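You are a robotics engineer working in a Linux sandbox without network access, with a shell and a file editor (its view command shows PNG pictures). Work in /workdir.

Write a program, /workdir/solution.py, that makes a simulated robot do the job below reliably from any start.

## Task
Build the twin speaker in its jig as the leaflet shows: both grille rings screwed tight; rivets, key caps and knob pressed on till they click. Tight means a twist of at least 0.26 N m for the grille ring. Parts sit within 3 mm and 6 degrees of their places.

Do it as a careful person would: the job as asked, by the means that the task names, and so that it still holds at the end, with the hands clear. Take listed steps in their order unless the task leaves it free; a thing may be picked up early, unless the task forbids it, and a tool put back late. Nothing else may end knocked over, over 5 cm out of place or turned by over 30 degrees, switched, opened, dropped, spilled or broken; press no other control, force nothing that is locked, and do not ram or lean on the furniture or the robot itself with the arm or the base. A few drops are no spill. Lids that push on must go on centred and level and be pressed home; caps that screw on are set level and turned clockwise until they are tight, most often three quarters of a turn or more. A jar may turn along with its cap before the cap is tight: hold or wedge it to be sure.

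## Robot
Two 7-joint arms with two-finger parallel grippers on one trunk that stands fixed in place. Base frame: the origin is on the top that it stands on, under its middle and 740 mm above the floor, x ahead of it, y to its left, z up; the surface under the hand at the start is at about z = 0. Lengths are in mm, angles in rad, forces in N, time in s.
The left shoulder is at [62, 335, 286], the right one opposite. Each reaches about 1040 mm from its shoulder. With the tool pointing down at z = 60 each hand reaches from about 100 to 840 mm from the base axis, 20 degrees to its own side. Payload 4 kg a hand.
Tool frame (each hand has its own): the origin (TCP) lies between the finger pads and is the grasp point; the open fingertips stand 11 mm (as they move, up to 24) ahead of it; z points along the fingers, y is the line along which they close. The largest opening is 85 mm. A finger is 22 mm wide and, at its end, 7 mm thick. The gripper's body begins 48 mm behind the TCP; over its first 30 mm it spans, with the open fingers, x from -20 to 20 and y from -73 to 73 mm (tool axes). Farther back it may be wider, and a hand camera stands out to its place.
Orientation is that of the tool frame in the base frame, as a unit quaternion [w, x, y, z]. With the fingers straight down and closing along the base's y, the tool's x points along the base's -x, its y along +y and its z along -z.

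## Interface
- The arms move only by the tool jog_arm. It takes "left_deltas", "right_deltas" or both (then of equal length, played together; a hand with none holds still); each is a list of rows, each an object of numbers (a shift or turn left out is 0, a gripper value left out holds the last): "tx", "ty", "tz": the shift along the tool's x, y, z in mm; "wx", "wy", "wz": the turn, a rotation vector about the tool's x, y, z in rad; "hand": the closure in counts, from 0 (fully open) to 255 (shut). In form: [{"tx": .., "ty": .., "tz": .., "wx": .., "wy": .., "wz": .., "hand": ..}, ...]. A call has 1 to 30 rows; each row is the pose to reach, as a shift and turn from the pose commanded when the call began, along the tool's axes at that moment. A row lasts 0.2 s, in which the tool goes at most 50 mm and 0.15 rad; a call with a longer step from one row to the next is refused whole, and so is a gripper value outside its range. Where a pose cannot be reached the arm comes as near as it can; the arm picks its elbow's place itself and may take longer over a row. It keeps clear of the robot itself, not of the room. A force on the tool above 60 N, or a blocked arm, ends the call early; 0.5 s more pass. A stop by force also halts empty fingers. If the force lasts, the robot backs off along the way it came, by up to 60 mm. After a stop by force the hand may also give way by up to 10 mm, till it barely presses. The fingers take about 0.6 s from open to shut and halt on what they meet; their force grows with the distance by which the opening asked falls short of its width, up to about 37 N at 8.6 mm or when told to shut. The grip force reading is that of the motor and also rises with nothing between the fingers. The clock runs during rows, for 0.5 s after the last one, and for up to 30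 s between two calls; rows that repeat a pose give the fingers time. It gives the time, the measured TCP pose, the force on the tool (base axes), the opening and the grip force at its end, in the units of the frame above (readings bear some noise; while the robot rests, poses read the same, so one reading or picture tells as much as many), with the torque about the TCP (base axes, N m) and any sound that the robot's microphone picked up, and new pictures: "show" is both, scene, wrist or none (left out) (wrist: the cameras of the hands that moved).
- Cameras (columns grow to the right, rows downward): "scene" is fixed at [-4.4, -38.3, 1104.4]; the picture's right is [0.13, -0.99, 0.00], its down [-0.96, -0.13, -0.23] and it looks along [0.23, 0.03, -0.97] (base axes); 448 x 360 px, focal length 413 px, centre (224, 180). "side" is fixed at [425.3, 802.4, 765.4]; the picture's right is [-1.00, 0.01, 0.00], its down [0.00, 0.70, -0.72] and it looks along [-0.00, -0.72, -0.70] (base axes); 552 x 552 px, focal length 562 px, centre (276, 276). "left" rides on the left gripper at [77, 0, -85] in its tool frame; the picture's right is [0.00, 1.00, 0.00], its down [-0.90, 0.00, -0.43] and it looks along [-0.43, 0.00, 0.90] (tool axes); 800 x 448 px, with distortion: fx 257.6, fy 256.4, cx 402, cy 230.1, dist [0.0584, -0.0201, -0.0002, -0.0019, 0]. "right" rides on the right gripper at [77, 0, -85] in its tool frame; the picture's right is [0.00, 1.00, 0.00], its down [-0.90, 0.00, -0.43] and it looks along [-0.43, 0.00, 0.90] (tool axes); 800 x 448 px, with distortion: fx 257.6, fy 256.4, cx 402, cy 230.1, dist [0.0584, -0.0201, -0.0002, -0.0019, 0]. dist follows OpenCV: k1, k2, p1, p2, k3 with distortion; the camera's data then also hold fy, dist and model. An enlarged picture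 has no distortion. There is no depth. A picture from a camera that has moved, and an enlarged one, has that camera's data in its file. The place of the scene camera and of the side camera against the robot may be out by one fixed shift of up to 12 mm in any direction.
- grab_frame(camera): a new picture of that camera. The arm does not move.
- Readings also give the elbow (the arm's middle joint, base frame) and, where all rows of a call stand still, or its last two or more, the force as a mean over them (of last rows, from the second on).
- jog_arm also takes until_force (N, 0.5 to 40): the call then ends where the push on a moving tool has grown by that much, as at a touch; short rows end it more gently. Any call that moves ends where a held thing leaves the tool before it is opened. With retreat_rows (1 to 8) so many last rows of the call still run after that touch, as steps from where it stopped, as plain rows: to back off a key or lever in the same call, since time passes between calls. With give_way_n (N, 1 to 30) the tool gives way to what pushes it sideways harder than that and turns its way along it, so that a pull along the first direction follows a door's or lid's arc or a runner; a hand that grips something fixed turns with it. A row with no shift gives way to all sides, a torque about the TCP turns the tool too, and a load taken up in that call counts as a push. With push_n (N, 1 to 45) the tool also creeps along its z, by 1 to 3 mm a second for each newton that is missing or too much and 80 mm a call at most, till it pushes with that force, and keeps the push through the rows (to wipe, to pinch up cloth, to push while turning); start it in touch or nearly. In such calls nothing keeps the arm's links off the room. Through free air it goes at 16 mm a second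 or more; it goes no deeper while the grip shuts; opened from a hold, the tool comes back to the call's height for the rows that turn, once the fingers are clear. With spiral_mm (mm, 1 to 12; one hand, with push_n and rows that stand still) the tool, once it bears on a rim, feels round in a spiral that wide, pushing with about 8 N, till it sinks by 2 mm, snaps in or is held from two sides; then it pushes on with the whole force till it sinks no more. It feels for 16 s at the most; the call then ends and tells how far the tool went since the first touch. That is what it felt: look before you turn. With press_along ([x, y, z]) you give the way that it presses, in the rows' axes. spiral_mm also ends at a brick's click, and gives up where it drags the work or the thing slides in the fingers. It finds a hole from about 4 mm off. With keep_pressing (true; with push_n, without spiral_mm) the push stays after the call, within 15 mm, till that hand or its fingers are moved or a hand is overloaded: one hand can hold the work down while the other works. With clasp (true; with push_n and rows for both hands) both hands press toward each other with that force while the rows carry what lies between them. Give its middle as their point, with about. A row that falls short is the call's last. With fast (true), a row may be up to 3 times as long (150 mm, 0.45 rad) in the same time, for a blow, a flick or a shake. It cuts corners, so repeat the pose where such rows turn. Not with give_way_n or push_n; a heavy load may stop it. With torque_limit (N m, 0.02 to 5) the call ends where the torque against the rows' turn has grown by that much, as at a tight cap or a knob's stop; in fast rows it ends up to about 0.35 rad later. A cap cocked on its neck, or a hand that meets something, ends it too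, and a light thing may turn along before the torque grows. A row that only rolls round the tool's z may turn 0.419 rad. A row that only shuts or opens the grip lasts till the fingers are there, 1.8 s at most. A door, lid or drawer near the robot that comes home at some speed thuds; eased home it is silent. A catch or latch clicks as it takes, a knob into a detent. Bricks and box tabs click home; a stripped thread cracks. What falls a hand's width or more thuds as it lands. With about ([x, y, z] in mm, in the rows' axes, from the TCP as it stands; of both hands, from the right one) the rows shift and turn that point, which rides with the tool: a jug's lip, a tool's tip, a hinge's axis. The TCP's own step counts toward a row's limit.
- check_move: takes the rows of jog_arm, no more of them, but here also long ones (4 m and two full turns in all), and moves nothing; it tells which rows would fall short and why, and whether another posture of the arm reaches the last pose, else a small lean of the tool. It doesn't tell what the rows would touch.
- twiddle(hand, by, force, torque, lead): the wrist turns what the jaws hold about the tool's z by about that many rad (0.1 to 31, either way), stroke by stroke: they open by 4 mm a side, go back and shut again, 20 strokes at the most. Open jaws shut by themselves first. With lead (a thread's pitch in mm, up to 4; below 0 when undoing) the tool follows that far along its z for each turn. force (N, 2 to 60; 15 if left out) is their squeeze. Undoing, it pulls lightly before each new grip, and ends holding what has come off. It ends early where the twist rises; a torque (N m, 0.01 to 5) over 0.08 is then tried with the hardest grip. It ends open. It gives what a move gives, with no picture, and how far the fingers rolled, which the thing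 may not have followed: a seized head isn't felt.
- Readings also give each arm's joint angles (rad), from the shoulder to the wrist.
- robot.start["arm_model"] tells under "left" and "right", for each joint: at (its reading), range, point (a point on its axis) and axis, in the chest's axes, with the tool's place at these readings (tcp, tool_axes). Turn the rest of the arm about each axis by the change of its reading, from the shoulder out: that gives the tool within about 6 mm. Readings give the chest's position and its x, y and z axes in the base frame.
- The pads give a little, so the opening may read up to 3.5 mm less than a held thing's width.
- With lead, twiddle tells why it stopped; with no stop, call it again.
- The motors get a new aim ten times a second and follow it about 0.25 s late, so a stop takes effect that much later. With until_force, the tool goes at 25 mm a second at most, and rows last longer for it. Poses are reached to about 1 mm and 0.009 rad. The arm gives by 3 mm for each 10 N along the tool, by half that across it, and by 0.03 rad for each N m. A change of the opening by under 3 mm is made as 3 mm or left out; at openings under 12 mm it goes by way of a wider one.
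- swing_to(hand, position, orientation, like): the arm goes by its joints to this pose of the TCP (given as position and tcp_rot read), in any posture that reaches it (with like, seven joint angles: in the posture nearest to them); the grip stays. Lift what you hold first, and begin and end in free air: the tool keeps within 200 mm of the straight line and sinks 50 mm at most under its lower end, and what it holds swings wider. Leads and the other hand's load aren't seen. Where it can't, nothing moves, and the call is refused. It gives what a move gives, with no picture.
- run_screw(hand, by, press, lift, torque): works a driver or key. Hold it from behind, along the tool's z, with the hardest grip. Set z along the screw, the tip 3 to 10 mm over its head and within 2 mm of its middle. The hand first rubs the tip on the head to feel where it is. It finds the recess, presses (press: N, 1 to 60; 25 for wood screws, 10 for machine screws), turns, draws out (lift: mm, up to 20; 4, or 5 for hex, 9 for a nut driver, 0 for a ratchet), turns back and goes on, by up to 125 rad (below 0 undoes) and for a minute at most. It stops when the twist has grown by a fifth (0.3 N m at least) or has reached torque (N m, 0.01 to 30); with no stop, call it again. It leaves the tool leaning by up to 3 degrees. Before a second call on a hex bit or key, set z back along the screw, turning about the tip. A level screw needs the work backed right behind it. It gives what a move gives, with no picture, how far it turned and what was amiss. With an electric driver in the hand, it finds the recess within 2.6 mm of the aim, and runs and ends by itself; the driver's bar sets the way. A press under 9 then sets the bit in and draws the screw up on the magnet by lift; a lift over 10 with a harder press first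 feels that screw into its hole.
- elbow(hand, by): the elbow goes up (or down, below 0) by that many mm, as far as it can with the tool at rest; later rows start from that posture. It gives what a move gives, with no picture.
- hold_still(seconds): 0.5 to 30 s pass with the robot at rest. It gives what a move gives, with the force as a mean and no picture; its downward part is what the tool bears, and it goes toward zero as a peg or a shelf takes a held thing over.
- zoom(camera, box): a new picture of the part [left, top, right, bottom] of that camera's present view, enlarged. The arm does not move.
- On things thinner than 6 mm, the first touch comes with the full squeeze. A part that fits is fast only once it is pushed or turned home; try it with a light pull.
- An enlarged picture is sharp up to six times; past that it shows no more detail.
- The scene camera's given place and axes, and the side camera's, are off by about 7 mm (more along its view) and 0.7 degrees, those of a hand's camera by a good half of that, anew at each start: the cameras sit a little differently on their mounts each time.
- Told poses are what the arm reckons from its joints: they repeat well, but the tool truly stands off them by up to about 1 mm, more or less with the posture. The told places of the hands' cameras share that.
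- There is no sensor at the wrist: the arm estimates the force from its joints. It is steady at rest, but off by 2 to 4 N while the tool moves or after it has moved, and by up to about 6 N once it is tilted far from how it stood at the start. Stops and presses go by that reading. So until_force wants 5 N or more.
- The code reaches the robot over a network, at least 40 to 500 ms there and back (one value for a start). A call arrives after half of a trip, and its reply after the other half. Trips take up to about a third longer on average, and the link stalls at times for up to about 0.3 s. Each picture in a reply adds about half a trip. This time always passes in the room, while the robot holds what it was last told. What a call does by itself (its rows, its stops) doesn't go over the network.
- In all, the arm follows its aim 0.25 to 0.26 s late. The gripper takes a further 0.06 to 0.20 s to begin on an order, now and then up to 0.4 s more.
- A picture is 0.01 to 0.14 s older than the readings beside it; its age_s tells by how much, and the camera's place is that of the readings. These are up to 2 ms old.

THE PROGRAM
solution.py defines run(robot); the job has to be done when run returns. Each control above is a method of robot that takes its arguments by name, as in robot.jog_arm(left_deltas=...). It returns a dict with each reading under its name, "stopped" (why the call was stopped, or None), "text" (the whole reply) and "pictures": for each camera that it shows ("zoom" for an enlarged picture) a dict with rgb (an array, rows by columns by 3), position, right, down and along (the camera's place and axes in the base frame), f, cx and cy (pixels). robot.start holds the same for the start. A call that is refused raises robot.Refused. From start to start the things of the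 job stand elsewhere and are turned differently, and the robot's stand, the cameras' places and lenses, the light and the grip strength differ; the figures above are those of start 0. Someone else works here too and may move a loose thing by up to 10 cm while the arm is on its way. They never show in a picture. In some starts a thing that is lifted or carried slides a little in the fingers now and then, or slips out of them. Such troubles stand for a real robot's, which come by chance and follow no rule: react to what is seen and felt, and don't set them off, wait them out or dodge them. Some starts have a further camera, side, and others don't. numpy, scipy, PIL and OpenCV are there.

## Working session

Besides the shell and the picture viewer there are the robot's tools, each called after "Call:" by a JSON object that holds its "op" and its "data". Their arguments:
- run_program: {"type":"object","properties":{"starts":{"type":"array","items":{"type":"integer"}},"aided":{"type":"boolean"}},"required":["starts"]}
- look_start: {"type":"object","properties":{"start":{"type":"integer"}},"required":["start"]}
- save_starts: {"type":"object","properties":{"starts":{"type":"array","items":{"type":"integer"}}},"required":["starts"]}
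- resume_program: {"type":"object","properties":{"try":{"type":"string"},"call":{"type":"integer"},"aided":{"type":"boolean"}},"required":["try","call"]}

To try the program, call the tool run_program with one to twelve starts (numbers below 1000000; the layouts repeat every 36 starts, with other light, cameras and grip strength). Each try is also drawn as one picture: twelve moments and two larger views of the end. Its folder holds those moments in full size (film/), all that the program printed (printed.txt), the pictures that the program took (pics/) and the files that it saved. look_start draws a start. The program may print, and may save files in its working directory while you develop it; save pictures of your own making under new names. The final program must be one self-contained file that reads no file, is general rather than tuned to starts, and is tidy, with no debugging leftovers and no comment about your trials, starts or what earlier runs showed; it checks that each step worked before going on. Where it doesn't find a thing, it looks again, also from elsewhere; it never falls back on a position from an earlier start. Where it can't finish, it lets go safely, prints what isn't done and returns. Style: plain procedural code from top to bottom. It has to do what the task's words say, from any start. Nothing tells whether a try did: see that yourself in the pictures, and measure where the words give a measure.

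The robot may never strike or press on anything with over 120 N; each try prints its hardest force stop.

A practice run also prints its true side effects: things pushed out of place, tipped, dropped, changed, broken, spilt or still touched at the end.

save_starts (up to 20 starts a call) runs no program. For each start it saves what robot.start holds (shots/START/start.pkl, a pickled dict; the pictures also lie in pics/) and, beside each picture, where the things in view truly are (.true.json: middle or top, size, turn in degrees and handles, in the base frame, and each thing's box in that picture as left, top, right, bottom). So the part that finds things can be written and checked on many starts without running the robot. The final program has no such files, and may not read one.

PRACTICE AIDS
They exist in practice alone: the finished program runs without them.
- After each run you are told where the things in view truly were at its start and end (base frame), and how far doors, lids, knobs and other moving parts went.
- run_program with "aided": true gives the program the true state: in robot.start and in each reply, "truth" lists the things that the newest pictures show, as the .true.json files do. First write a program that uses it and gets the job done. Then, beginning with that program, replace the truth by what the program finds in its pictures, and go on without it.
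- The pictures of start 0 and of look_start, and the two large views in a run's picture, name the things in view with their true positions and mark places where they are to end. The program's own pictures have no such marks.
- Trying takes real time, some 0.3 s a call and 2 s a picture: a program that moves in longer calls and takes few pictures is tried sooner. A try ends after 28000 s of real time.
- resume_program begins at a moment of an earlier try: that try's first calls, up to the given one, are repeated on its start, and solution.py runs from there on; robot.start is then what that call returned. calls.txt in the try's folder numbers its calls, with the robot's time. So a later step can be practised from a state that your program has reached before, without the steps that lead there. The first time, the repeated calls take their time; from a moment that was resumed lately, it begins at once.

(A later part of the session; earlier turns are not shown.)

View /workdir/v/a.png

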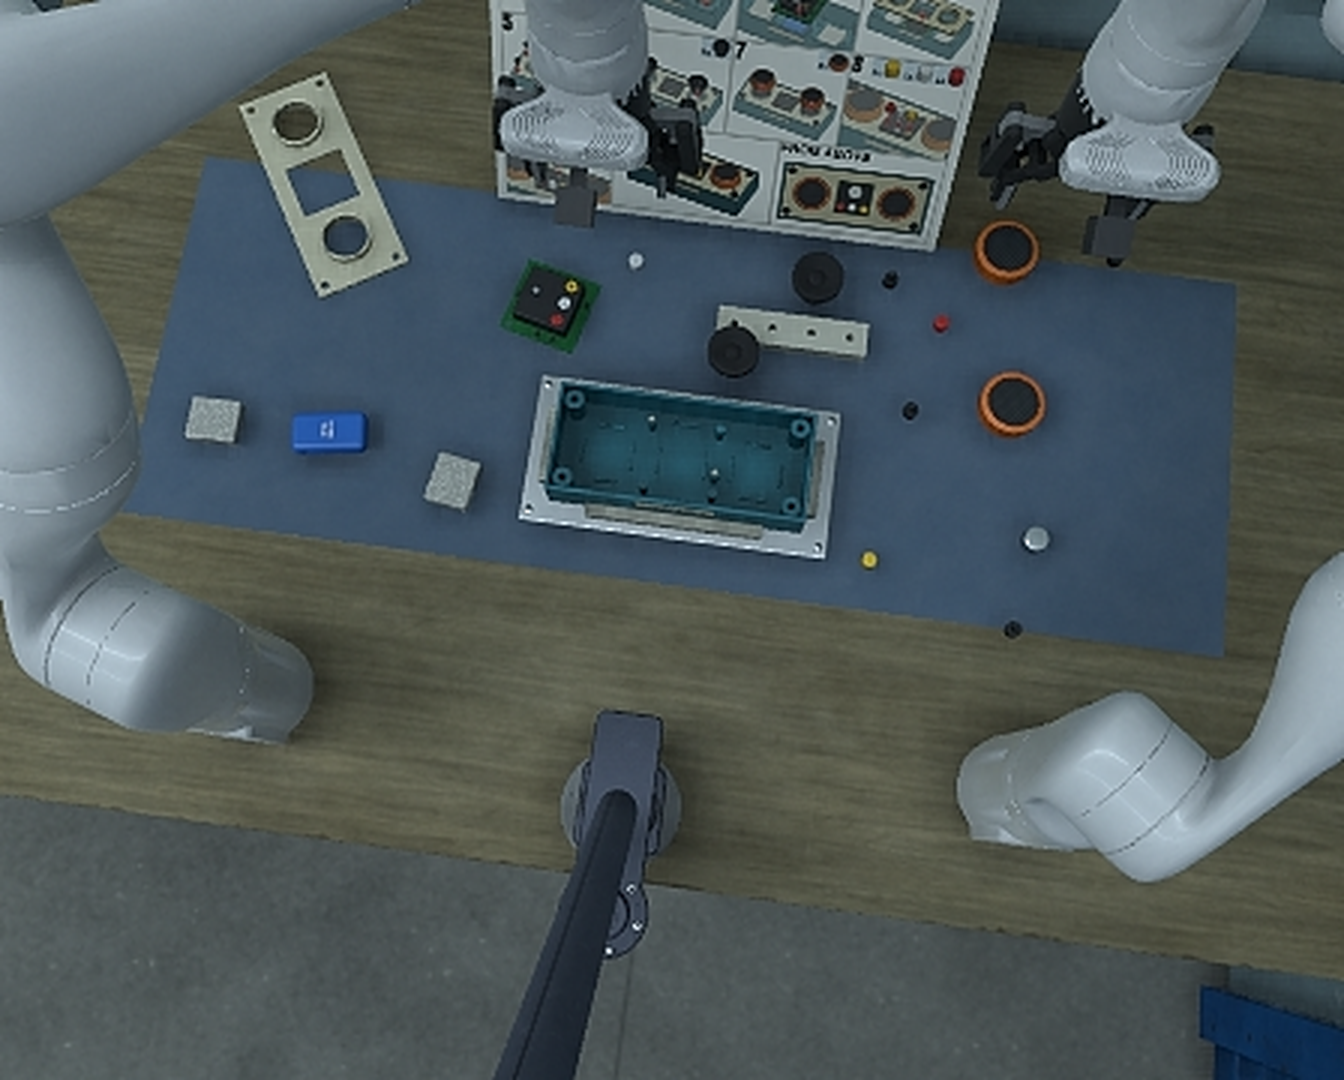

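View /workdir/v/m0.png

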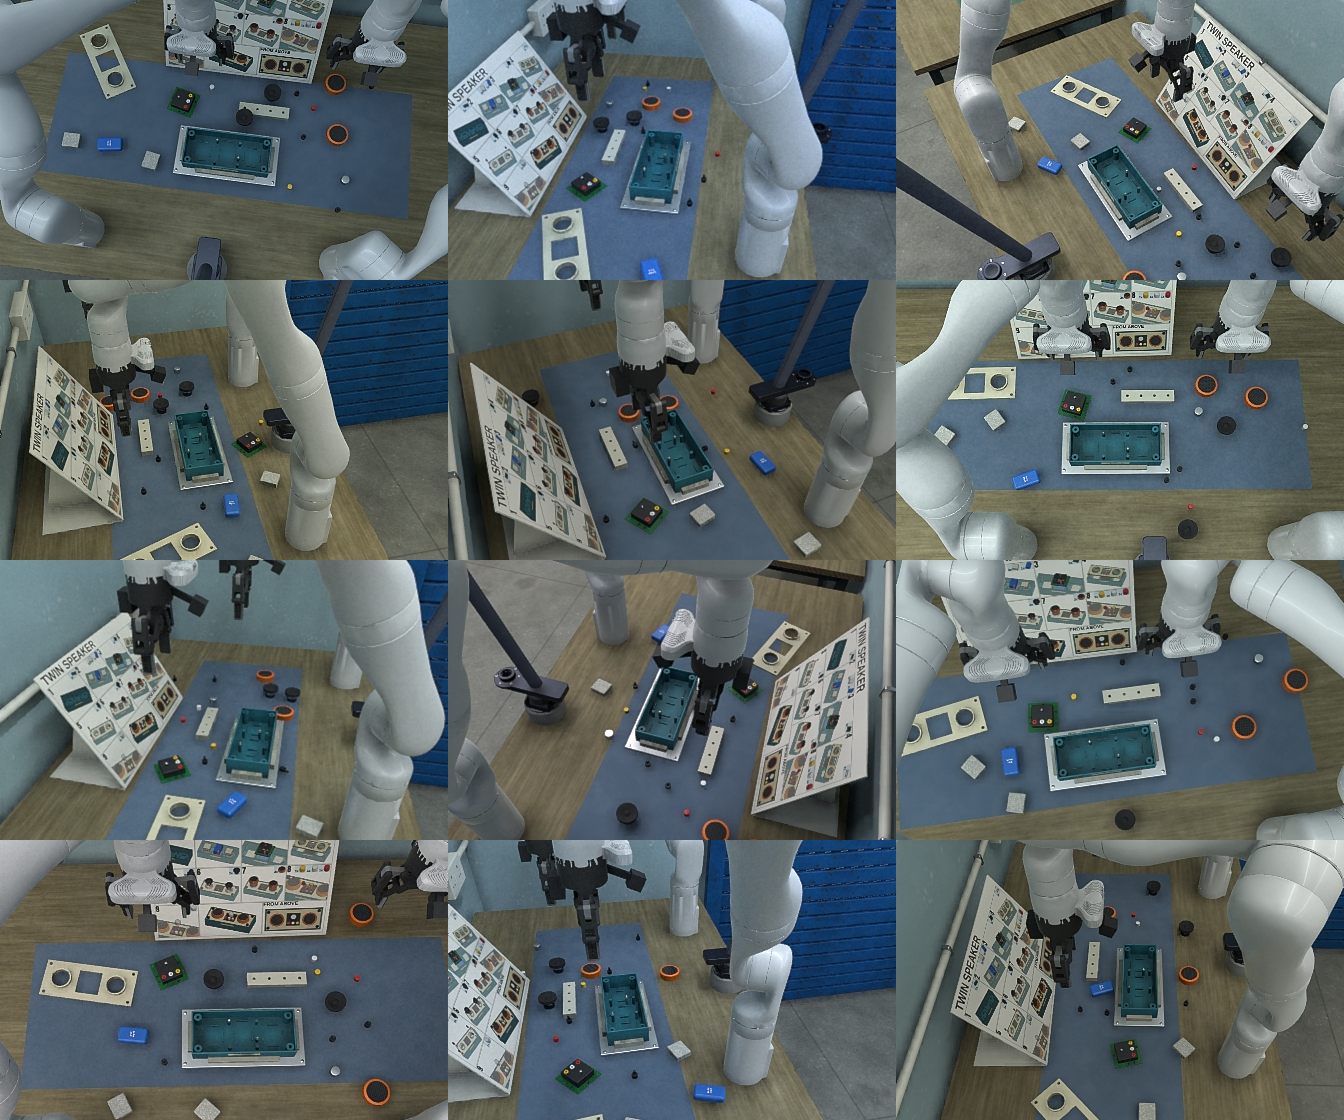

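View /workdir/v/m1.png

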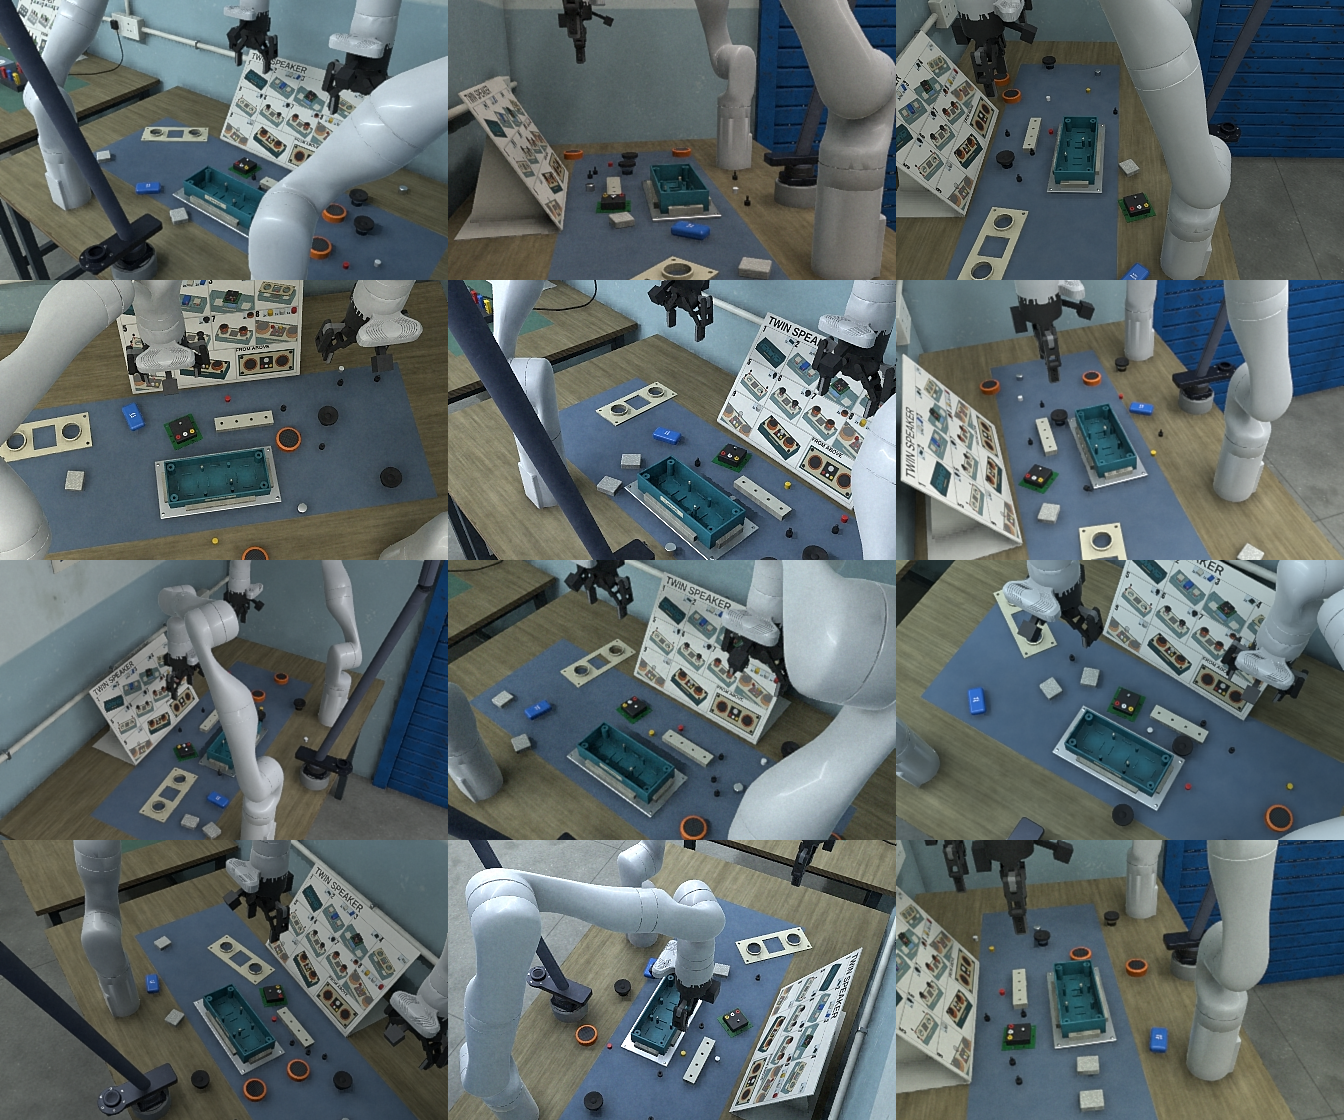

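View /workdir/v/m2.png

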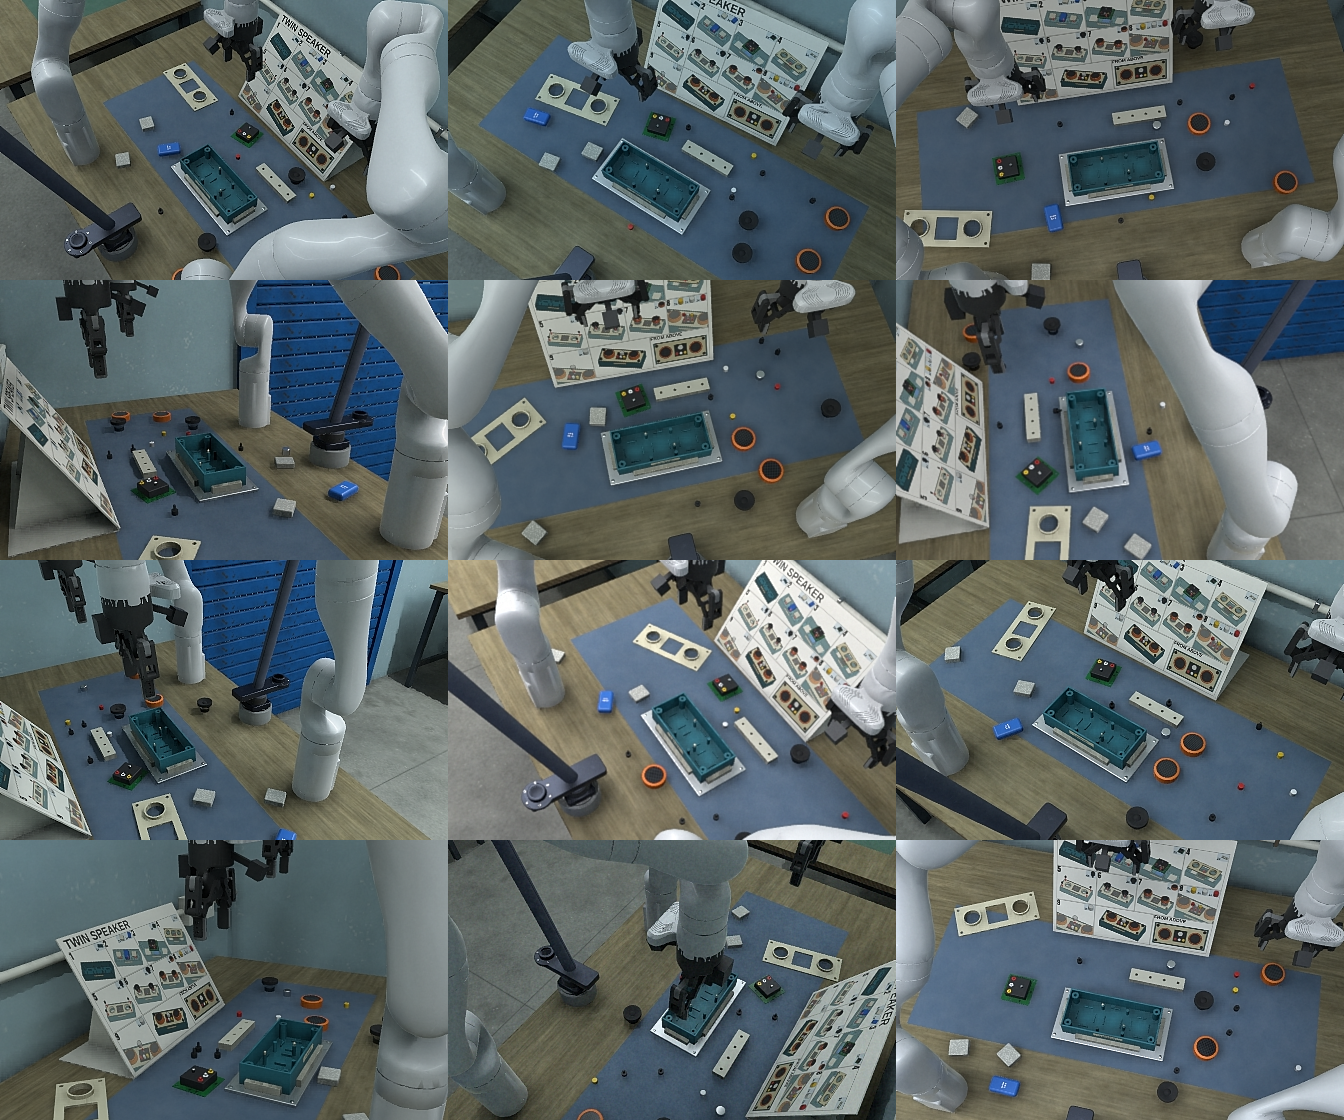

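```bash
cd /workdir; cat > stats.py <<'E'
import json,glob,pickle,collections,numpy as np
D=collections.defaultdict(list)
for i in range(36):
    seen={}
    for f in glob.glob(f'shots/{i}/pics/*.true.json'):
        for t in json.load(open(f))['things']:
            seen[(t['name'],tuple(t['centre']))]=t
    for t in seen.values(): D[t['name']].append((i,t))
    d=pickle.load(open(f'shots/{i}/start.pkl','rb'))
    print(i,len(seen),list(d['pictures']),d['left_position'],d['right_position'],d['left_tcp_rot'],d['chest position'],d['pictures']['scene']['position'],d['pictures']['scene']['f'],d['pictures']['scene']['rgb'].shape,d['pictures']['left']['f'],d['pictures']['left']['rgb'].shape)
for n,l in D.items():
    c=np.array([t['centre'] for i,t in l])
    print(n,len(l),c.min(0),c.max(0),set(tuple(t['size']) for i,t in l),collections.Counter(t['tilt'] for i,t in l))
    print('   yaw',sorted(int(t['yaw']) for i,t in l))
    print('   keys',set(k for i,t in l for k in t))
E
python3 stats.py
```

```text
0 16 ['scene', 'right', 'left', 'side'] [454.6, 71.0, 255.9] [471.1, -270.0, 269.7] [0.0, 0.0, 1.0, 0.0] [-0.2, 0.2, 285.9] [  -4.4  -38.3 1104.4] 413.0 (360, 448, 3) 257.6 (448, 800, 3)
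1 16 ['scene', 'right', 'left', 'side'] [400.9, 224.4, 329.9] [444.0, -119.1, 295.2] [0.001, -0.001, 1.0, -0.001] [-0.1, 0.1, 285.8] [154.7 862.5 697.2] 396.6 (360, 448, 3) 257.6 (448, 800, 3)
2 16 ['scene', 'right', 'left', 'side'] [443.2, 123.2, 308.6] [471.8, -270.6, 270.4] [0.001, 0.001, 1.0, 0.0] [0.1, 0.1, 285.9] [ -15.8 -430.9  984.4] 408.9 (360, 448, 3) 257.6 (448, 800, 3)
3 16 ['scene', 'right', 'left', 'side'] [433.4, 154.5, 283.7] [489.4, -236.8, 317.2] [0.001, 0.0, 1.0, 0.0] [-0.0, 0.0, 285.7] [386.7 998.2 952.8] 494.5 (360, 448, 3) 257.6 (448, 800, 3)
4 16 ['scene', 'right', 'left', 'side'] [425.2, 174.8, 292.2] [418.3, -191.8, 350.4] [0.0, 0.0, 1.0, -0.001] [0.1, 0.1, 285.9] [602.  722.5 847.4] 433.0 (360, 448, 3) 257.6 (448, 800, 3)
5 16 ['scene', 'right', 'left', 'side'] [428.0, 167.5, 297.3] [438.6, -137.5, 277.0] [0.0, 0.0, 1.0, 0.0] [0.0, 0.1, 285.7] [   5.    59.1 1134.9] 447.0 (360, 448, 3) 257.6 (448, 800, 3)
6 16 ['scene', 'right', 'left', 'side'] [479.9, 255.1, 317.0] [371.9, -56.3, 313.4] [0.001, -0.001, 1.0, -0.001] [-0.1, 0.0, 285.9] [227.3 893.4 623.8] 388.7 (360, 448, 3) 257.6 (448, 800, 3)
7 16 ['scene', 'right', 'left', 'side'] [382.0, 256.0, 354.4] [445.9, -109.9, 317.1] [0.0, 0.0, 1.0, 0.0] [0.1, 0.2, 285.8] [ 500.4 -541.8  873.3] 403.2 (360, 448, 3) 257.6 (448, 800, 3)
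8 16 ['scene', 'right', 'left', 'side'] [426.1, 171.5, 353.2] [444.1, -117.6, 297.9] [0.0, 0.0, 1.0, -0.001] [0.1, -0.0, 285.7] [ 108.8   30.  1155.3] 481.1 (360, 448, 3) 257.6 (448, 800, 3)
9 16 ['scene', 'right', 'left', 'side'] [435.7, 146.2, 351.9] [459.7, -290.0, 334.4] [0.0, -0.002, 1.0, 0.0] [0.0, -0.0, 285.8] [  -9.1   46.7 1093.1] 486.6 (360, 448, 3) 257.6 (448, 800, 3)
10 16 ['scene', 'right', 'left', 'side'] [363.4, 281.7, 345.6] [451.5, -85.8, 274.1] [0.0, 0.0, 1.0, 0.0] [-0.1, 0.0, 285.8] [344.2 907.6 710.6] 407.5 (360, 448, 3) 257.6 (448, 800, 3)
11 16 ['scene', 'right', 'left', 'side'] [457.5, 292.5, 345.6] [430.9, -161.1, 295.6] [0.001, 0.0, 1.0, 0.001] [0.1, 0.1, 285.8] [339.2 765.5 916.2] 385.5 (360, 448, 3) 257.6 (448, 800, 3)
12 16 ['scene', 'right', 'left', 'side'] [535.2, 93.0, 295.7] [355.3, -291.6, 340.7] [0.0, 0.0, 1.0, 0.0] [0.0, 0.0, 285.8] [-361.2 -579.2  713.9] 416.8 (360, 448, 3) 257.6 (448, 800, 3)
13 0 ['scene', 'right', 'left', 'side'] [460.1, -1.6, 362.5] [470.8, -437.4, 300.0] [0.0, 0.0, 1.0, 0.0] [0.3, -0.1, 285.8] [412.5 968.4 344.4] 482.9 (360, 448, 3) 257.6 (448, 800, 3)
14 16 ['scene', 'right', 'left', 'side'] [449.9, 95.5, 305.3] [460.6, -288.5, 280.5] [0.0, 0.0, 1.0, 0.0] [-0.1, -0.1, 285.9] [191.3 810.1 754.2] 396.9 (360, 448, 3) 257.6 (448, 800, 3)
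15 16 ['scene', 'right', 'left', 'side'] [448.0, 103.7, 285.9] [403.9, -219.4, 355.2] [0.0, 0.0, 1.0, 0.0] [-0.1, -0.1, 285.9] [ -22.2   77.7 1106.4] 494.5 (360, 448, 3) 257.6 (448, 800, 3)
16 16 ['scene', 'right', 'left', 'side'] [444.2, 313.6, 279.6] [449.2, -98.4, 297.6] [0.001, 0.0, 1.0, 0.0] [-0.1, 0.0, 285.9] [-259.5 -454.1  786.4] 494.5 (360, 448, 3) 257.6 (448, 800, 3)
17 16 ['scene', 'right', 'left', 'side'] [432.4, 155.6, 315.4] [428.2, -167.3, 319.0] [0.0, 0.0, 1.0, 0.0] [0.1, 0.1, 285.6] [526.5 898.1 772.6] 415.3 (360, 448, 3) 257.6 (448, 800, 3)
18 16 ['scene', 'right', 'left', 'side'] [449.0, 100.2, 279.6] [456.1, -295.7, 311.0] [0.0, -0.002, 1.0, -0.002] [0.2, 0.0, 285.8] [-265.4 1152.4 1226.4] 494.5 (360, 448, 3) 257.6 (448, 800, 3)
19 16 ['scene', 'right', 'left', 'side'] [475.3, 264.5, 307.5] [434.4, -150.8, 355.1] [0.001, 0.0, 1.0, 0.001] [-0.0, 0.1, 285.7] [-105.7 -388.7  907. ] 440.9 (360, 448, 3) 257.6 (448, 800, 3)
20 16 ['scene', 'right', 'left', 'side'] [366.8, 83.4, 342.5] [481.1, -252.7, 267.4] [0.0, 0.0, 1.0, 0.0] [0.0, 0.2, 285.8] [  -1.5 -236.8 1075.5] 476.1 (360, 448, 3) 257.6 (448, 800, 3)
21 16 ['scene', 'right', 'left', 'side'] [364.0, 93.8, 358.7] [464.8, -281.5, 295.1] [0.0, 0.0, 1.0, -0.001] [-0.1, 0.0, 285.9] [ -58.2 -473.1  980.7] 413.3 (360, 448, 3) 257.6 (448, 800, 3)
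22 16 ['scene', 'right', 'left', 'side'] [468.8, 415.4, 357.2] [375.6, -17.3, 265.7] [0.0, 0.002, 1.0, 0.0] [-0.1, 0.1, 285.8] [ 601.1 -584.8 1189.4] 494.5 (360, 448, 3) 257.6 (448, 800, 3)
23 16 ['scene', 'right', 'left', 'side'] [403.3, 220.6, 336.9] [535.9, -87.3, 266.7] [0.0, 0.0, 1.0, 0.0] [0.0, -0.0, 286.0] [365.8 898.9 720.5] 432.8 (360, 448, 3) 257.6 (448, 800, 3)
24 16 ['scene', 'right', 'left', 'side'] [450.5, 90.5, 298.9] [467.6, -276.6, 304.4] [0.0, 0.0, 1.0, 0.0] [0.0, -0.1, 285.6] [ -67.5 -563.3  997.1] 424.3 (360, 448, 3) 257.6 (448, 800, 3)
25 16 ['scene', 'right', 'left', 'side'] [369.3, 72.9, 323.6] [454.3, -299.1, 343.0] [0.0, 0.0, 1.0, 0.0] [-0.2, 0.2, 285.9] [  20.1 -276.6 1065.7] 434.6 (360, 448, 3) 257.6 (448, 800, 3)
26 16 ['scene', 'right', 'left', 'side'] [422.7, 182.9, 271.7] [492.7, -229.5, 288.0] [0.0, -0.001, 1.0, 0.0] [-0.1, -0.0, 286.0] [2.0000e-01 2.6400e+01 1.1248e+03] 446.3 (360, 448, 3) 257.6 (448, 800, 3)
27 16 ['scene', 'right', 'left', 'side'] [543.5, 6.4, 288.1] [418.9, -413.2, 296.0] [0.0, 0.0, 1.0, 0.0] [-0.0, 0.1, 285.7] [600.7 802.7 456.2] 409.3 (360, 448, 3) 257.6 (448, 800, 3)
28 16 ['scene', 'right', 'left', 'side'] [457.1, 46.9, 362.7] [372.9, -268.8, 358.5] [0.0, 0.0, 1.0, 0.0] [-0.0, -0.0, 285.8] [ -66.3   49.3 1097.8] 465.2 (360, 448, 3) 257.6 (448, 800, 3)
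29 16 ['scene', 'right', 'left', 'side'] [459.2, 18.3, 362.8] [357.8, -288.3, 362.1] [0.0, 0.0, 1.0, 0.0] [-0.0, 0.1, 285.8] [333.7 614.3 946.7] 466.3 (360, 448, 3) 257.6 (448, 800, 3)
30 16 ['scene', 'right', 'left', 'side'] [409.2, 208.7, 335.5] [423.3, -178.9, 345.5] [-0.001, -0.001, 1.0, 0.0] [0.0, 0.1, 285.7] [585.8 776.8 653.6] 368.4 (360, 448, 3) 257.6 (448, 800, 3)
31 16 ['scene', 'right', 'left', 'side'] [365.8, 87.2, 331.9] [447.1, -309.2, 284.1] [0.0, 0.001, 1.0, 0.0] [-0.1, -0.2, 285.6] [ -57.9 -499.9  967.6] 439.8 (360, 448, 3) 257.6 (448, 800, 3)
32 16 ['scene', 'right', 'left', 'side'] [435.1, 148.7, 300.3] [449.6, -305.0, 323.4] [0.0, 0.0, 1.0, -0.001] [0.0, -0.1, 285.7] [-170.3 -313.9  940.6] 468.2 (360, 448, 3) 257.6 (448, 800, 3)
33 16 ['scene', 'right', 'left', 'side'] [418.6, 190.1, 298.1] [427.0, -170.7, 354.7] [0.001, 0.0, 1.0, 0.0] [-0.0, -0.1, 285.8] [ 40.6 935.6 491.5] 483.7 (360, 448, 3) 257.6 (448, 800, 3)
34 16 ['scene', 'right', 'left', 'side'] [418.3, 347.0, 351.7] [375.4, -25.5, 290.4] [0.001, 0.0, 1.0, -0.001] [-0.1, 0.0, 285.7] [ 560.3 -400.8  862.5] 382.9 (360, 448, 3) 257.6 (448, 800, 3)
35 16 ['scene', 'right', 'left', 'side'] [541.7, 38.8, 304.4] [429.2, -333.5, 295.5] [0.0, 0.0, 1.0, 0.001] [0.0, 0.0, 285.7] [ -98.2 -115.2 1109.3] 468.7 (360, 448, 3) 257.6 (448, 800, 3)
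battery pack 35 [ 75. -21.  10.] [501. 433.  10.] {(38.0, 68.0, 19.0)} Counter({0: 35})
   yaw [-171, -157, -123, -120, -108, -102, -88, -85, -83, -73, -71, -66, -55, -39, -17, -7, -1, 6, 9, 14, 19, 23, 33, 45, 46, 64, 74, 84, 110, 132, 148, 153, 160, 161, 174]
   keys {'centre', 'name', 'box', 'tilt', 'yaw', 'foot_top_z', 'size'}
felt pad 70 [ 89. -17.   8.] [518. 573.   8.] {(40.0, 46.0, 16.0)} Counter({0: 70})
   yaw [-179, -174, -169, -167, -166, -157, -157, -147, -142, -139, -138, -135, -133, -121, -112, -110, -110, -104, -100, -96, -94, -84, -81, -80, -79, -79, -78, -77, -76, -72, -62, -58, -50, -47, -42, -42, -41, -40, -32, -32, -31, -23, -20, 5, 21, 31, 32, 44, 46, 53, 67, 76, 78, 78, 91, 94, 118, 128, 129, 130, 133, 147, 152, 156, 157, 158, 160, 163, 170, 179]
   keys {'centre', 'name', 'box', 'tilt', 'yaw', 'foot_top_z', 'size'}
amplifier board 35 [114.  -9.  15.] [499. 312.  15.] {(74.0, 74.0, 29.0)} Counter({0: 35})
   yaw [-176, -161, -153, -147, -124, -123, -113, -106, -96, -96, -93, -93, -84, -76, -76, -74, -73, -68, -66, -56, -14, 18, 41, 42, 51, 58, 70, 85, 98, 102, 105, 125, 137, 172, 179]
   keys {'centre', 'name', 'box', 'tilt', 'yaw', 'foot_top_z', 'size'}
front panel 35 [233. 266.   7.] [574. 497.   7.] {(221.0, 91.0, 13.0)} Counter({0: 35})
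   yaw [-177, -160, -137, -124, -100, -99, -98, -98, -94, -90, -87, -80, -63, -62, -44, -11, 1, 4, 12, 14, 32, 57, 71, 81, 81, 91, 92, 100, 104, 113, 118, 119, 129, 130, 172]
   keys {'centre', 'name', 'box', 'tilt', 'yaw', 'foot_top_z', 'size'}
speaker driver 70 [  97. -486.   17.] [640. 115.  17.] {(48.0, 48.0, 33.0)} Counter({0: 69, 1: 1})
   yaw [-173, -162, -160, -135, -121, -120, -116, -105, -98, -98, -93, -91, -90, -83, -75, -74, -72, -69, -69, -62, -58, -57, -52, -45, -43, -15, -9, 4, 9, 10, 20, 21, 28, 42, 44, 46, 58, 67, 69, 73, 74, 77, 80, 103, 107, 113, 115, 116, 117, 132, 136, 138, 139, 147, 148, 151, 155, 155, 155, 157, 157, 158, 162, 165, 173, 174, 175, 175, 177, 177]
   keys {'centre', 'name', 'box', 'tilt', 'yaw', 'foot_top_z', 'size'}
grille ring 70 [  82. -527.   10.] [621.  55.  10.] {(58.0, 58.0, 20.0)} Counter({0: 70})
   yaw [-170, -168, -158, -151, -143, -129, -127, -125, -123, -117, -110, -101, -100, -98, -96, -84, -75, -61, -60, -57, -46, -42, -41, -39, -38, -37, -37, -34, -32, -29, -17, -16, -6, -1, 6, 9, 11, 18, 20, 22, 23, 24, 26, 26, 34, 39, 46, 58, 65, 70, 73, 77, 81, 88, 91, 91, 104, 127, 128, 130, 141, 155, 157, 159, 160, 165, 173, 174, 176, 177]
   keys {'centre', 'name', 'box', 'tilt', 'yaw', 'foot_top_z', 'size'}
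push rivet 140 [  53. -395.    7.] [619. 332.  12.] {(14.0, 14.0, 23.0)} Counter({180: 134, 107: 3, 92: 3})
   yaw [-171, -166, -162, -158, -150, -147, -146, -141, -131, -127, -122, -120, -108, -105, -102, -102, -98, -95, -94, -93, -92, -91, -90, -89, -88, -86, -84, -80, -79, -77, -75, -72, -68, -68, -65, -61, -57, -54, -53, -48, -45, -42, -40, -39, -31, -24, -23, -22, -20, -15, -11, -10, -9, -7, -7, -4, -3, -2, 1, 1, 2, 6, 10, 11, 11, 13, 15, 16, 20, 21, 23, 23, 26, 28, 30, 31, 32, 33, 34, 34, 34, 39, 40, 42, 44, 45, 46, 50, 55, 55, 57, 57, 61, 65, 66, 69, 70, 71, 75, 76, 82, 85, 90, 93, 98, 98, 98, 98, 100, 100, 101, 109, 112, 113, 121, 125, 130, 133, 133, 140, 141, 144, 148, 151, 151, 151, 154, 154, 156, 162, 162, 164, 166, 169, 172, 173, 174, 175, 176, 180]
   keys {'centre', 'name', 'box', 'tilt', 'yaw', 'foot_top_z', 'size'}
red key cap 34 [ 109. -412.    6.] [541. 196.   6.] {(13.0, 13.0, 12.0)} Counter({0: 34})
   yaw [-174, -159, -141, -139, -119, -102, -96, -90, -85, -60, -55, -50, -49, -33, -27, -21, -10, -1, 7, 44, 50, 63, 73, 75, 96, 97, 113, 120, 121, 152, 163, 169, 176, 179]
   keys {'centre', 'name', 'box', 'tilt', 'yaw', 'foot_top_z', 'size'}
white key cap 35 [  97. -469.    6.] [584.  59.   6.] {(13.0, 13.0, 12.0)} Counter({0: 35})
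   yaw [-179, -176, -170, -165, -142, -142, -130, -123, -121, -116, -116, -91, -84, -74, -64, -46, -36, -34, -21, 25, 30, 38, 39, 57, 74, 89, 94, 123, 130, 138, 143, 168, 171, 175, 177]
   keys {'centre', 'name', 'box', 'tilt', 'yaw', 'foot_top_z', 'size'}
yellow key cap 35 [  57. -435.    6.] [588. 163.   6.] {(13.0, 13.0, 12.0)} Counter({0: 35})
   yaw [-176, -158, -157, -136, -112, -109, -99, -93, -87, -67, -66, -48, -39, -34, -32, -4, -1, 14, 23, 23, 46, 47, 52, 55, 56, 62, 69, 97, 103, 110, 118, 122, 125, 150, 150]
   keys {'centre', 'name', 'box', 'tilt', 'yaw', 'foot_top_z', 'size'}
volume knob 1 [ 407. -128.    9.] [ 407. -128.    9.] {(22.0, 22.0, 17.0)} Counter({0: 1})
   yaw [-108]
   keys {'centre', 'name', 'box', 'tilt', 'yaw', 'foot_top_z', 'size'}
```

Call:
{"op": "look_start", "data": {"start": 5}}

```text
clock: 0.0
left_position: [428.0, 167.5, 297.3]
left_tcp_rot: [0.0, 0.0, 1.0, 0.0]
left_contact_force: [0.0, 0.0, 0.0]
left_torque: [0.0, 0.0, 0.0]
left_width: 85.3
left_finger_force: 0.2
left_joint angles: [0.023, 0.283, -0.515, 1.599, 0.143, 1.297, 2.583]
left_elbow: [175.0, 334.0, 691.1]
right_position: [438.6, -137.5, 277.0]
right_tcp_rot: [0.0, 0.0, 1.0, 0.0]
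right_contact_force: [0.0, 0.0, 0.0]
right_torque: [0.0, 0.0, 0.0]
right_width: 85.3
right_finger_force: 0.0
right_joint angles: [0.026, 0.374, -0.623, 1.574, 0.225, 1.267, 2.457]
right_elbow: [210.1, -333.0, 679.0]
chest position: [0.0, 0.1, 285.7]
chest axes: [[1.0, 0.0, 0.0], [0.0, 1.0, 0.0], [0.0, 0.0, 1.0]]
pictures: runs/003_start5/pics/000_scene.png, runs/003_start5/pics/000_right.png, runs/003_start5/pics/000_left.png, runs/003_start5/pics/000_side.png
```

```bash
cd /workdir; cat > lib0.py <<'E'
import numpy as np, pickle, time
from scipy.spatial.transform import Rotation as Rot
from PIL import Image
DOWN=np.diag([-1.,1.,-1.])
def Rz(a): return Rot.from_rotvec([0,0,a]).as_matrix()
def Ry(a): return Rot.from_rotvec([0,a,0]).as_matrix()
def Rx(a): return Rot.from_rotvec([a,0,0]).as_matrix()
S={}
def note(r):
    S['r']=r
    return r
def pose(h):
    r=S['r']; q=r[h+'_tcp_rot']
    return np.array(r[h+'_position'],float),Rot.from_quat([q[1],q[2],q[3],q[0]]).as_matrix()
def goto(robot,h,p,R,hand=None,step=45.,astep=0.14,**kw):
    for _ in range(4):
        p0,R0=pose(h)
        d=R0.T@(np.array(p,float)-p0); w=Rot.from_matrix(R0.T@R).as_rotvec()
        n=int(max(1,np.ceil(np.linalg.norm(d)/step),np.ceil(np.linalg.norm(w)/astep)))
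        rows=[]
        for i in range(1,min(n,30)+1):
            s=i/n
            row=dict(zip(['tx','ty','tz','wx','wy','wz'],map(float,np.r_[d*s,w*s])))
            if hand is not None: row['hand']=hand
            rows.append(row)
        r=note(robot.jog_arm(**{h+'_deltas':rows},**kw))
        if n<=30: break
    return r
def save(name,pic):
    Image.fromarray(np.asarray(pic['rgb']).astype(np.uint8)).save(name+'.png')
    pickle.dump(pic,open(name+'.pkl','wb'))
E
cat lib0.py > solution.py; cat >> solution.py <<'E'
def run(robot):
    note(robot.start)
    print([a for a in dir(robot) if not a.startswith('_')])
    r=goto(robot,'right',[400,-350,300],DOWN)
    print(r['text'])
    r=goto(robot,'left',[400,0,330],Ry(-0.75)@DOWN)
    print(r['text']); print(r.keys())
    r=robot.grab_frame(camera='left'); save('leaf',r['pictures']['left']); print(r['text'])
    r=robot.zoom(camera='left',box=[250,50,550,350]); print(r['text']); print({k:v for k,v in r['pictures']['zoom'].items() if k!='rgb'},r['pictures']['zoom']['rgb'].shape); save('leafz',r['pictures']['zoom'])
    r=robot.zoom(camera='left',box=[200,0,600,224]); print(r['text']); print({k:v for k,v in r['pictures']['zoom'].items() if k!='rgb'},r['pictures']['zoom']['rgb'].shape); save('leafz2',r['pictures']['zoom'])
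    r=robot.zoom(camera='scene',box=[160,110,290,200]); print(r['text']); print({k:v for k,v in r['pictures']['zoom'].items() if k!='rgb'},r['pictures']['zoom']['rgb'].shape); save('scenez',r['pictures']['zoom'])
    print(robot.start.get('truth'))
E
```

```text
(no output)
```

Call:
{"op": "run_program", "data": {"starts": [0], "aided": true}}

```text
start 0: the program ran to its end; ended at 6 s after 6 calls; force stops 0; side effects: none; picture: runs/004_start0/film.png
truly, at the start (base frame, mm): battery pack middle [297.0, 313.0, 10.0], turned -171.0 degrees; felt pad middle [266.0, 193.0, 8.0], turned -100.0 degrees; felt pad middle [294.0, 420.0, 8.0], turned -179.0 degrees; amplifier board middle [450.0, 133.0, 15.0], turned -14.0 degrees; front panel middle [546.0, 370.0, 7.0], turned 32.0 degrees; speaker driver middle [417.0, -44.0, 17.0], turned -75.0 degrees; speaker driver middle [500.0, -112.0, 17.0], turned -98.0 degrees; grille ring middle [557.0, -287.0, 10.0], turned -39.0 degrees; grille ring middle [406.0, -303.0, 10.0], turned -127.0 degrees; push rivet middle [390.0, -213.0, 12.0], turned -45.0 degrees; push rivet middle [516.0, -182.0, 12.0], turned -54.0 degrees; push rivet middle [567.0, -392.0, 12.0], turned -92.0 degrees; push rivet middle [199.0, -321.0, 12.0], turned 57.0 degrees; red key cap middle [479.0, -234.0, 6.0], turned -27.0 degrees; white key cap middle [503.0, 59.0, 6.0], turned 39.0 degrees; yellow key cap middle [244.0, -188.0, 6.0], turned -67.0 degrees
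truly, at the end (base frame, mm): battery pack middle [297.0, 313.0, 10.0], turned -171.0 degrees; felt pad middle [266.0, 193.0, 8.0], turned -100.0 degrees; felt pad middle [294.0, 420.0, 8.0], turned -179.0 degrees; amplifier board middle [450.0, 133.0, 15.0], turned -14.0 degrees; front panel middle [546.0, 370.0, 7.0], turned 32.0 degrees; speaker driver middle [417.0, -44.0, 17.0], turned -75.0 degrees; speaker driver middle [500.0, -112.0, 17.0], turned -98.0 degrees; grille ring middle [557.0, -287.0, 10.0], turned -39.0 degrees; grille ring middle [406.0, -303.0, 10.0], turned -127.0 degrees; push rivet middle [390.0, -213.0, 12.0], turned -45.0 degrees; push rivet middle [516.0, -182.0, 12.0], turned -54.0 degrees; push rivet middle [567.0, -392.0, 12.0], turned -92.0 degrees; push rivet middle [199.0, -321.0, 12.0], turned 57.0 degrees; red key cap middle [479.0, -234.0, 6.0], turned -27.0 degrees; white key cap middle [503.0, 59.0, 6.0], turned 39.0 degrees; yellow key cap middle [244.0, -188.0, 6.0], turned -67.0 degrees
imes; it has an f, cx and cy of its own
{'position': array([  -4.4,  -38.3, 1104.4]), 'right': array([ 0.1306, -0.9914,  0.    ]), 'down': array([-0.965 , -0.1271, -0.2294]), 'along': array([ 0.2275,  0.03  , -0.9733]), 'f': 1423.2, 'cx': 220.6, 'cy': 266.2, 'age_s': 0.113} (360, 448, 3)
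[{'name': 'battery pack', 'centre': [297.0, 313.0, 10.0], 'size': [38.0, 68.0, 19.0], 'yaw': -171.0, 'tilt': 0, 'foot_top_z': [0.0, 19.0]}, {'name': 'felt pad', 'centre': [266.0, 193.0, 8.0], 'size': [40.0, 46.0, 16.0], 'yaw': -100.0, 'tilt': 0, 'foot_top_z': [0.0, 16.0]}, {'name': 'felt pad', 'centre': [294.0, 420.0, 8.0], 'size': [40.0, 46.0, 16.0], 'yaw': -179.0, 'tilt': 0, 'foot_top_z': [0.0, 16.0]}, {'name': 'amplifier board', 'centre': [450.0, 133.0, 15.0], 'size': [74.0, 74.0, 29.0], 'yaw': -14.0, 'tilt': 0, 'foot_top_z': [0.0, 29.0]}, {'name': 'front panel', 'centre': [546.0, 370.0, 7.0], 'size': [221.0, 91.0, 13.0], 'yaw': 32.0, 'tilt': 0, 'foot_top_z': [0.0, 13.0]}, {'name': 'speaker driver', 'centre': [417.0, -44.0, 17.0], 'size': [48.0, 48.0, 33.0], 'yaw': -75.0, 'tilt': 1, 'foot_top_z': [0.0, 34.0]}, {'name': 'speaker driver', 'centre': [500.0, -112.0, 17.0], 'size': [48.0, 48.0, 33.0], 'yaw': -98.0, 'tilt': 0, 'foot_top_z': [0.0, 33.0]}, {'name': 'grille ring', 'centre': [557.0, -287.0, 10.0], 'size': [58.0, 58.0, 20.0], 'yaw': -39.0, 'tilt': 0, 'foot_top_z': [0.0, 20.0]}, {'name': 'grille ring', 'centre': [406.0, -303.0, 10.0], 'size': [58.0, 58.0, 20.0], 'yaw': -127.0, 'tilt': 0, 'foot_top_z': [0.0, 20.0]}, {'name': 'push rivet', 'centre': [390.0, -213.0, 12.0], 'size': [14.0, 14.0, 23.0], 'yaw': -45.0, 'tilt': 180, 'foot_top_z': [0.0, 23.0]}, {'name': 'push rivet', 'centre': [516.0, -182.0, 12.0], 'size': [14.0, 14.0, 23.0], 'yaw': -54.0, 'tilt': 180, 'foot_top_z': [0.0, 23.0]}, {'name': 'push rivet', 'centre': [567.0, -392.0, 12.0], 'size': [14.0, 14.0, 23.0], 'yaw': -92.0, 'tilt': 180, 'foot_top_z': [0.0, 23.0]}, {'name': 'push rivet', 'centre': [199.0, -321.0, 12.0], 'size': [14.0, 14.0, 23.0], 'yaw': 57.0, 'tilt': 180, 'foot_top_z': [0.0, 23.0]}, {'name':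 'red key cap', 'centre': [479.0, -234.0, 6.0], 'size': [13.0, 13.0, 12.0], 'yaw': -27.0, 'tilt': 0, 'foot_top_z': [0.0, 12.0]}, {'name': 'white key cap', 'centre': [503.0, 59.0, 6.0], 'size': [13.0, 13.0, 12.0], 'yaw': 39.0, 'tilt': 0, 'foot_top_z': [0.0, 12.0]}, {'name': 'yellow key cap', 'centre': [244.0, -188.0, 6.0], 'size': [13.0, 13.0, 12.0], 'yaw': -67.0, 'tilt': 0, 'foot_top_z': [0.0, 12.0]}]
```

```bash
cd /workdir; ls -R runs/004_start0; cut -c1-400 runs/004_start0/printed.txt; cat runs/004_start0/calls.txt | cut -c1-300
```

```text
runs/004_start0:
calls.txt
film
film.png
leaf.pkl
leaf.png
leafz.pkl
leafz.png
leafz2.pkl
leafz2.png
pics
printed.txt
scenez.pkl
scenez.png
solution.py

runs/004_start0/film:
00_0s.png
01_0s.png
02_0s.png
03_6s.png
04_6s.png
05_6s.png
06_6s.png
07_6s.png
08_6s.png
09_6s.png
10_6s.png
11_6s.png

runs/004_start0/pics:
000_left.json
000_left.png
000_right.json
000_right.png
000_scene.json
000_scene.png
000_side.json
000_side.png
003_left.json
003_left.png
004_zoom.json
004_zoom.png
005_zoom.json
005_zoom.png
006_zoom.json
006_zoom.png
['Refused', 'start']
clock: 1.3
left_position: [454.6, 71.0, 255.8]
left_tcp_rot: [0.0, 0.0, 1.0, 0.0]
left_contact_force: [0.0, -0.8, -0.5]
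left_torque: [0.12, -0.13, -0.11]
left_width: 85.2
left_finger_force: 0.1
left_joint angles: [0.314, 0.464, -0.407, 1.466, 0.187, 1.25, 2.4]
left_elbow: [239.1, 278.0, 663.0]
right_position: [400.1, -349.9, 299.9]
right_tcp_rot: [0.003, 0.0, 1.0, 0.001]
right_contact_force: [0.8, -1.5, 0.5]
right_torque: [0.34, 0.16, 0.15]
right_width: 85.2
right_finger_force: 0.0
right_joint angles: [-1.108, 0.613, -1.681, 1.758, 0.611, 1.477, 2.48]
right_elbow: [155.1, -546.9, 634.2]
right joints allow a turn about the tool's z of: [6.109, -1.047]
chest position: [-0.2, 0.2, 285.9]
chest axes: [[1.0, 0.0, 0.0], [0.0, 1.0, 0.0], [0.0, 0.0, 1.0]]
clock: 3.3
left_position: [400.1, -0.3, 330.7]
left_tcp_rot: [0.367, -0.001, 0.93, -0.002]
left_contact_force: [-3.3, 1.5, -0.6]
left_torque: [-0.3, -0.61, -0.48]
left_width: 85.2
left_finger_force: 0.0
left_joint angles: [1.011, 0.187, -0.218, 1.861, 0.909, 1.016, 1.447]
left_elbow: [104.7, 268.1, 700.0]
right_position: [400.3, -349.8, 299.7]
right_tcp_rot: [-0.001, 0.001, 1.0, 0.0]
right_contact_force: [0.3, -1.6, 0.6]
right_torque: [0.32, -0.02, 0.08]
right_width: 85.2
right_finger_force: 0.0
right_joint angles: [-1.1, 0.613, -1.676, 1.754, 0.611, 1.482, 2.48]
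right_elbow: [155.9, -547.0, 634.0]
left joints allow a turn about the tool's z of: [1.571, -4.538]
chest position: [-0.2, 0.2, 285.9]
chest axes: [[1.0, 0.0, 0.0], [0.0, 1.0, 0.0], [0.0, 0.0, 1.0]]
dict_keys(['stopped', 'text', 'clock', 'left_position', 'left_tcp_rot', 'left_contact_force', 'left_torque', 'left_width', 'left_finger_force', 'left_joint angles', 'left_elbow', 'right_position', 'right_tcp_rot', 'right_contact_force', 'right_torque', 'right_width', 'right_finger_force', 'right_joint angles', 'right_elbow', "left joints allow a turn about the tool's z of", 'chest position', 'ches
taken
1.51 times; it has an f, cx and cy of its own
{'position': array([2.871e+02, 1.000e-01, 3.395e+02]), 'right': array([ 1.e-04,  1.e+00, -2.e-03]), 'down': array([0.3658, 0.0017, 0.9306]), 'along': array([ 9.306e-01, -8.000e-04, -3.658e-01]), 'f': 390.0, 'cx': 402.1, 'cy': 267.6, 'age_s': 0.031} (448, 800, 3)
2.05 times; it has an f, cx and cy of its own
{'position': array([2.871e+02, 1.000e-01, 3.396e+02]), 'right': array([ 0.    ,  1.    , -0.0021]), 'down': array([0.3658, 0.0019, 0.9306]), 'along': array([ 9.306e-01, -9.000e-04, -3.658e-01]), 'f': 529.0, 'cx': 402.2, 'cy': 459.7, 'age_s': 0.027} (448, 800, 3)
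3.45 times; it has an f, cx and cy of its own
{'position': array([  -4.4,  -38.3, 1104.4]), 'right': array([ 0.1306, -0.9914,  0.    ]), 'down': array([-0.965 , -0.1271, -0.2294]), 'along': array([ 0.2275,  0.03  , -0.9733]), 'f': 1423.2, 'cx': 220.6, 'cy': 266.2, 'age_s': 0.113} (360, 448, 3)
[{'name': 'battery pack', 'centre': [297.0, 313.0, 10.0], 'size': [38.0, 68.0, 19.0], 'yaw': -171.0, 'tilt': 0, 'foot_top_z': [0.0, 19.0]}, {'name': 'felt pad', 'centre': [266.0, 193.0, 8.0], 'size': [40.0, 46.0, 16.0], 'yaw': -100.0, 'tilt': 0, 'foot_top_z': [0.0, 16.0]}, {'name': 'felt pad', 'centre': [294.0, 420.0, 8.0], 'size': [40.0, 46.0, 16.0], 'yaw': -179.0, 'tilt': 0, 'foot_top_z': [0.0, 
1 1.3 s jog_arm
2 3.3 s jog_arm
3 3.6 s grab_frame
4 4.3 s zoom
5 5.0 s zoom
6 5.6 s zoom
```

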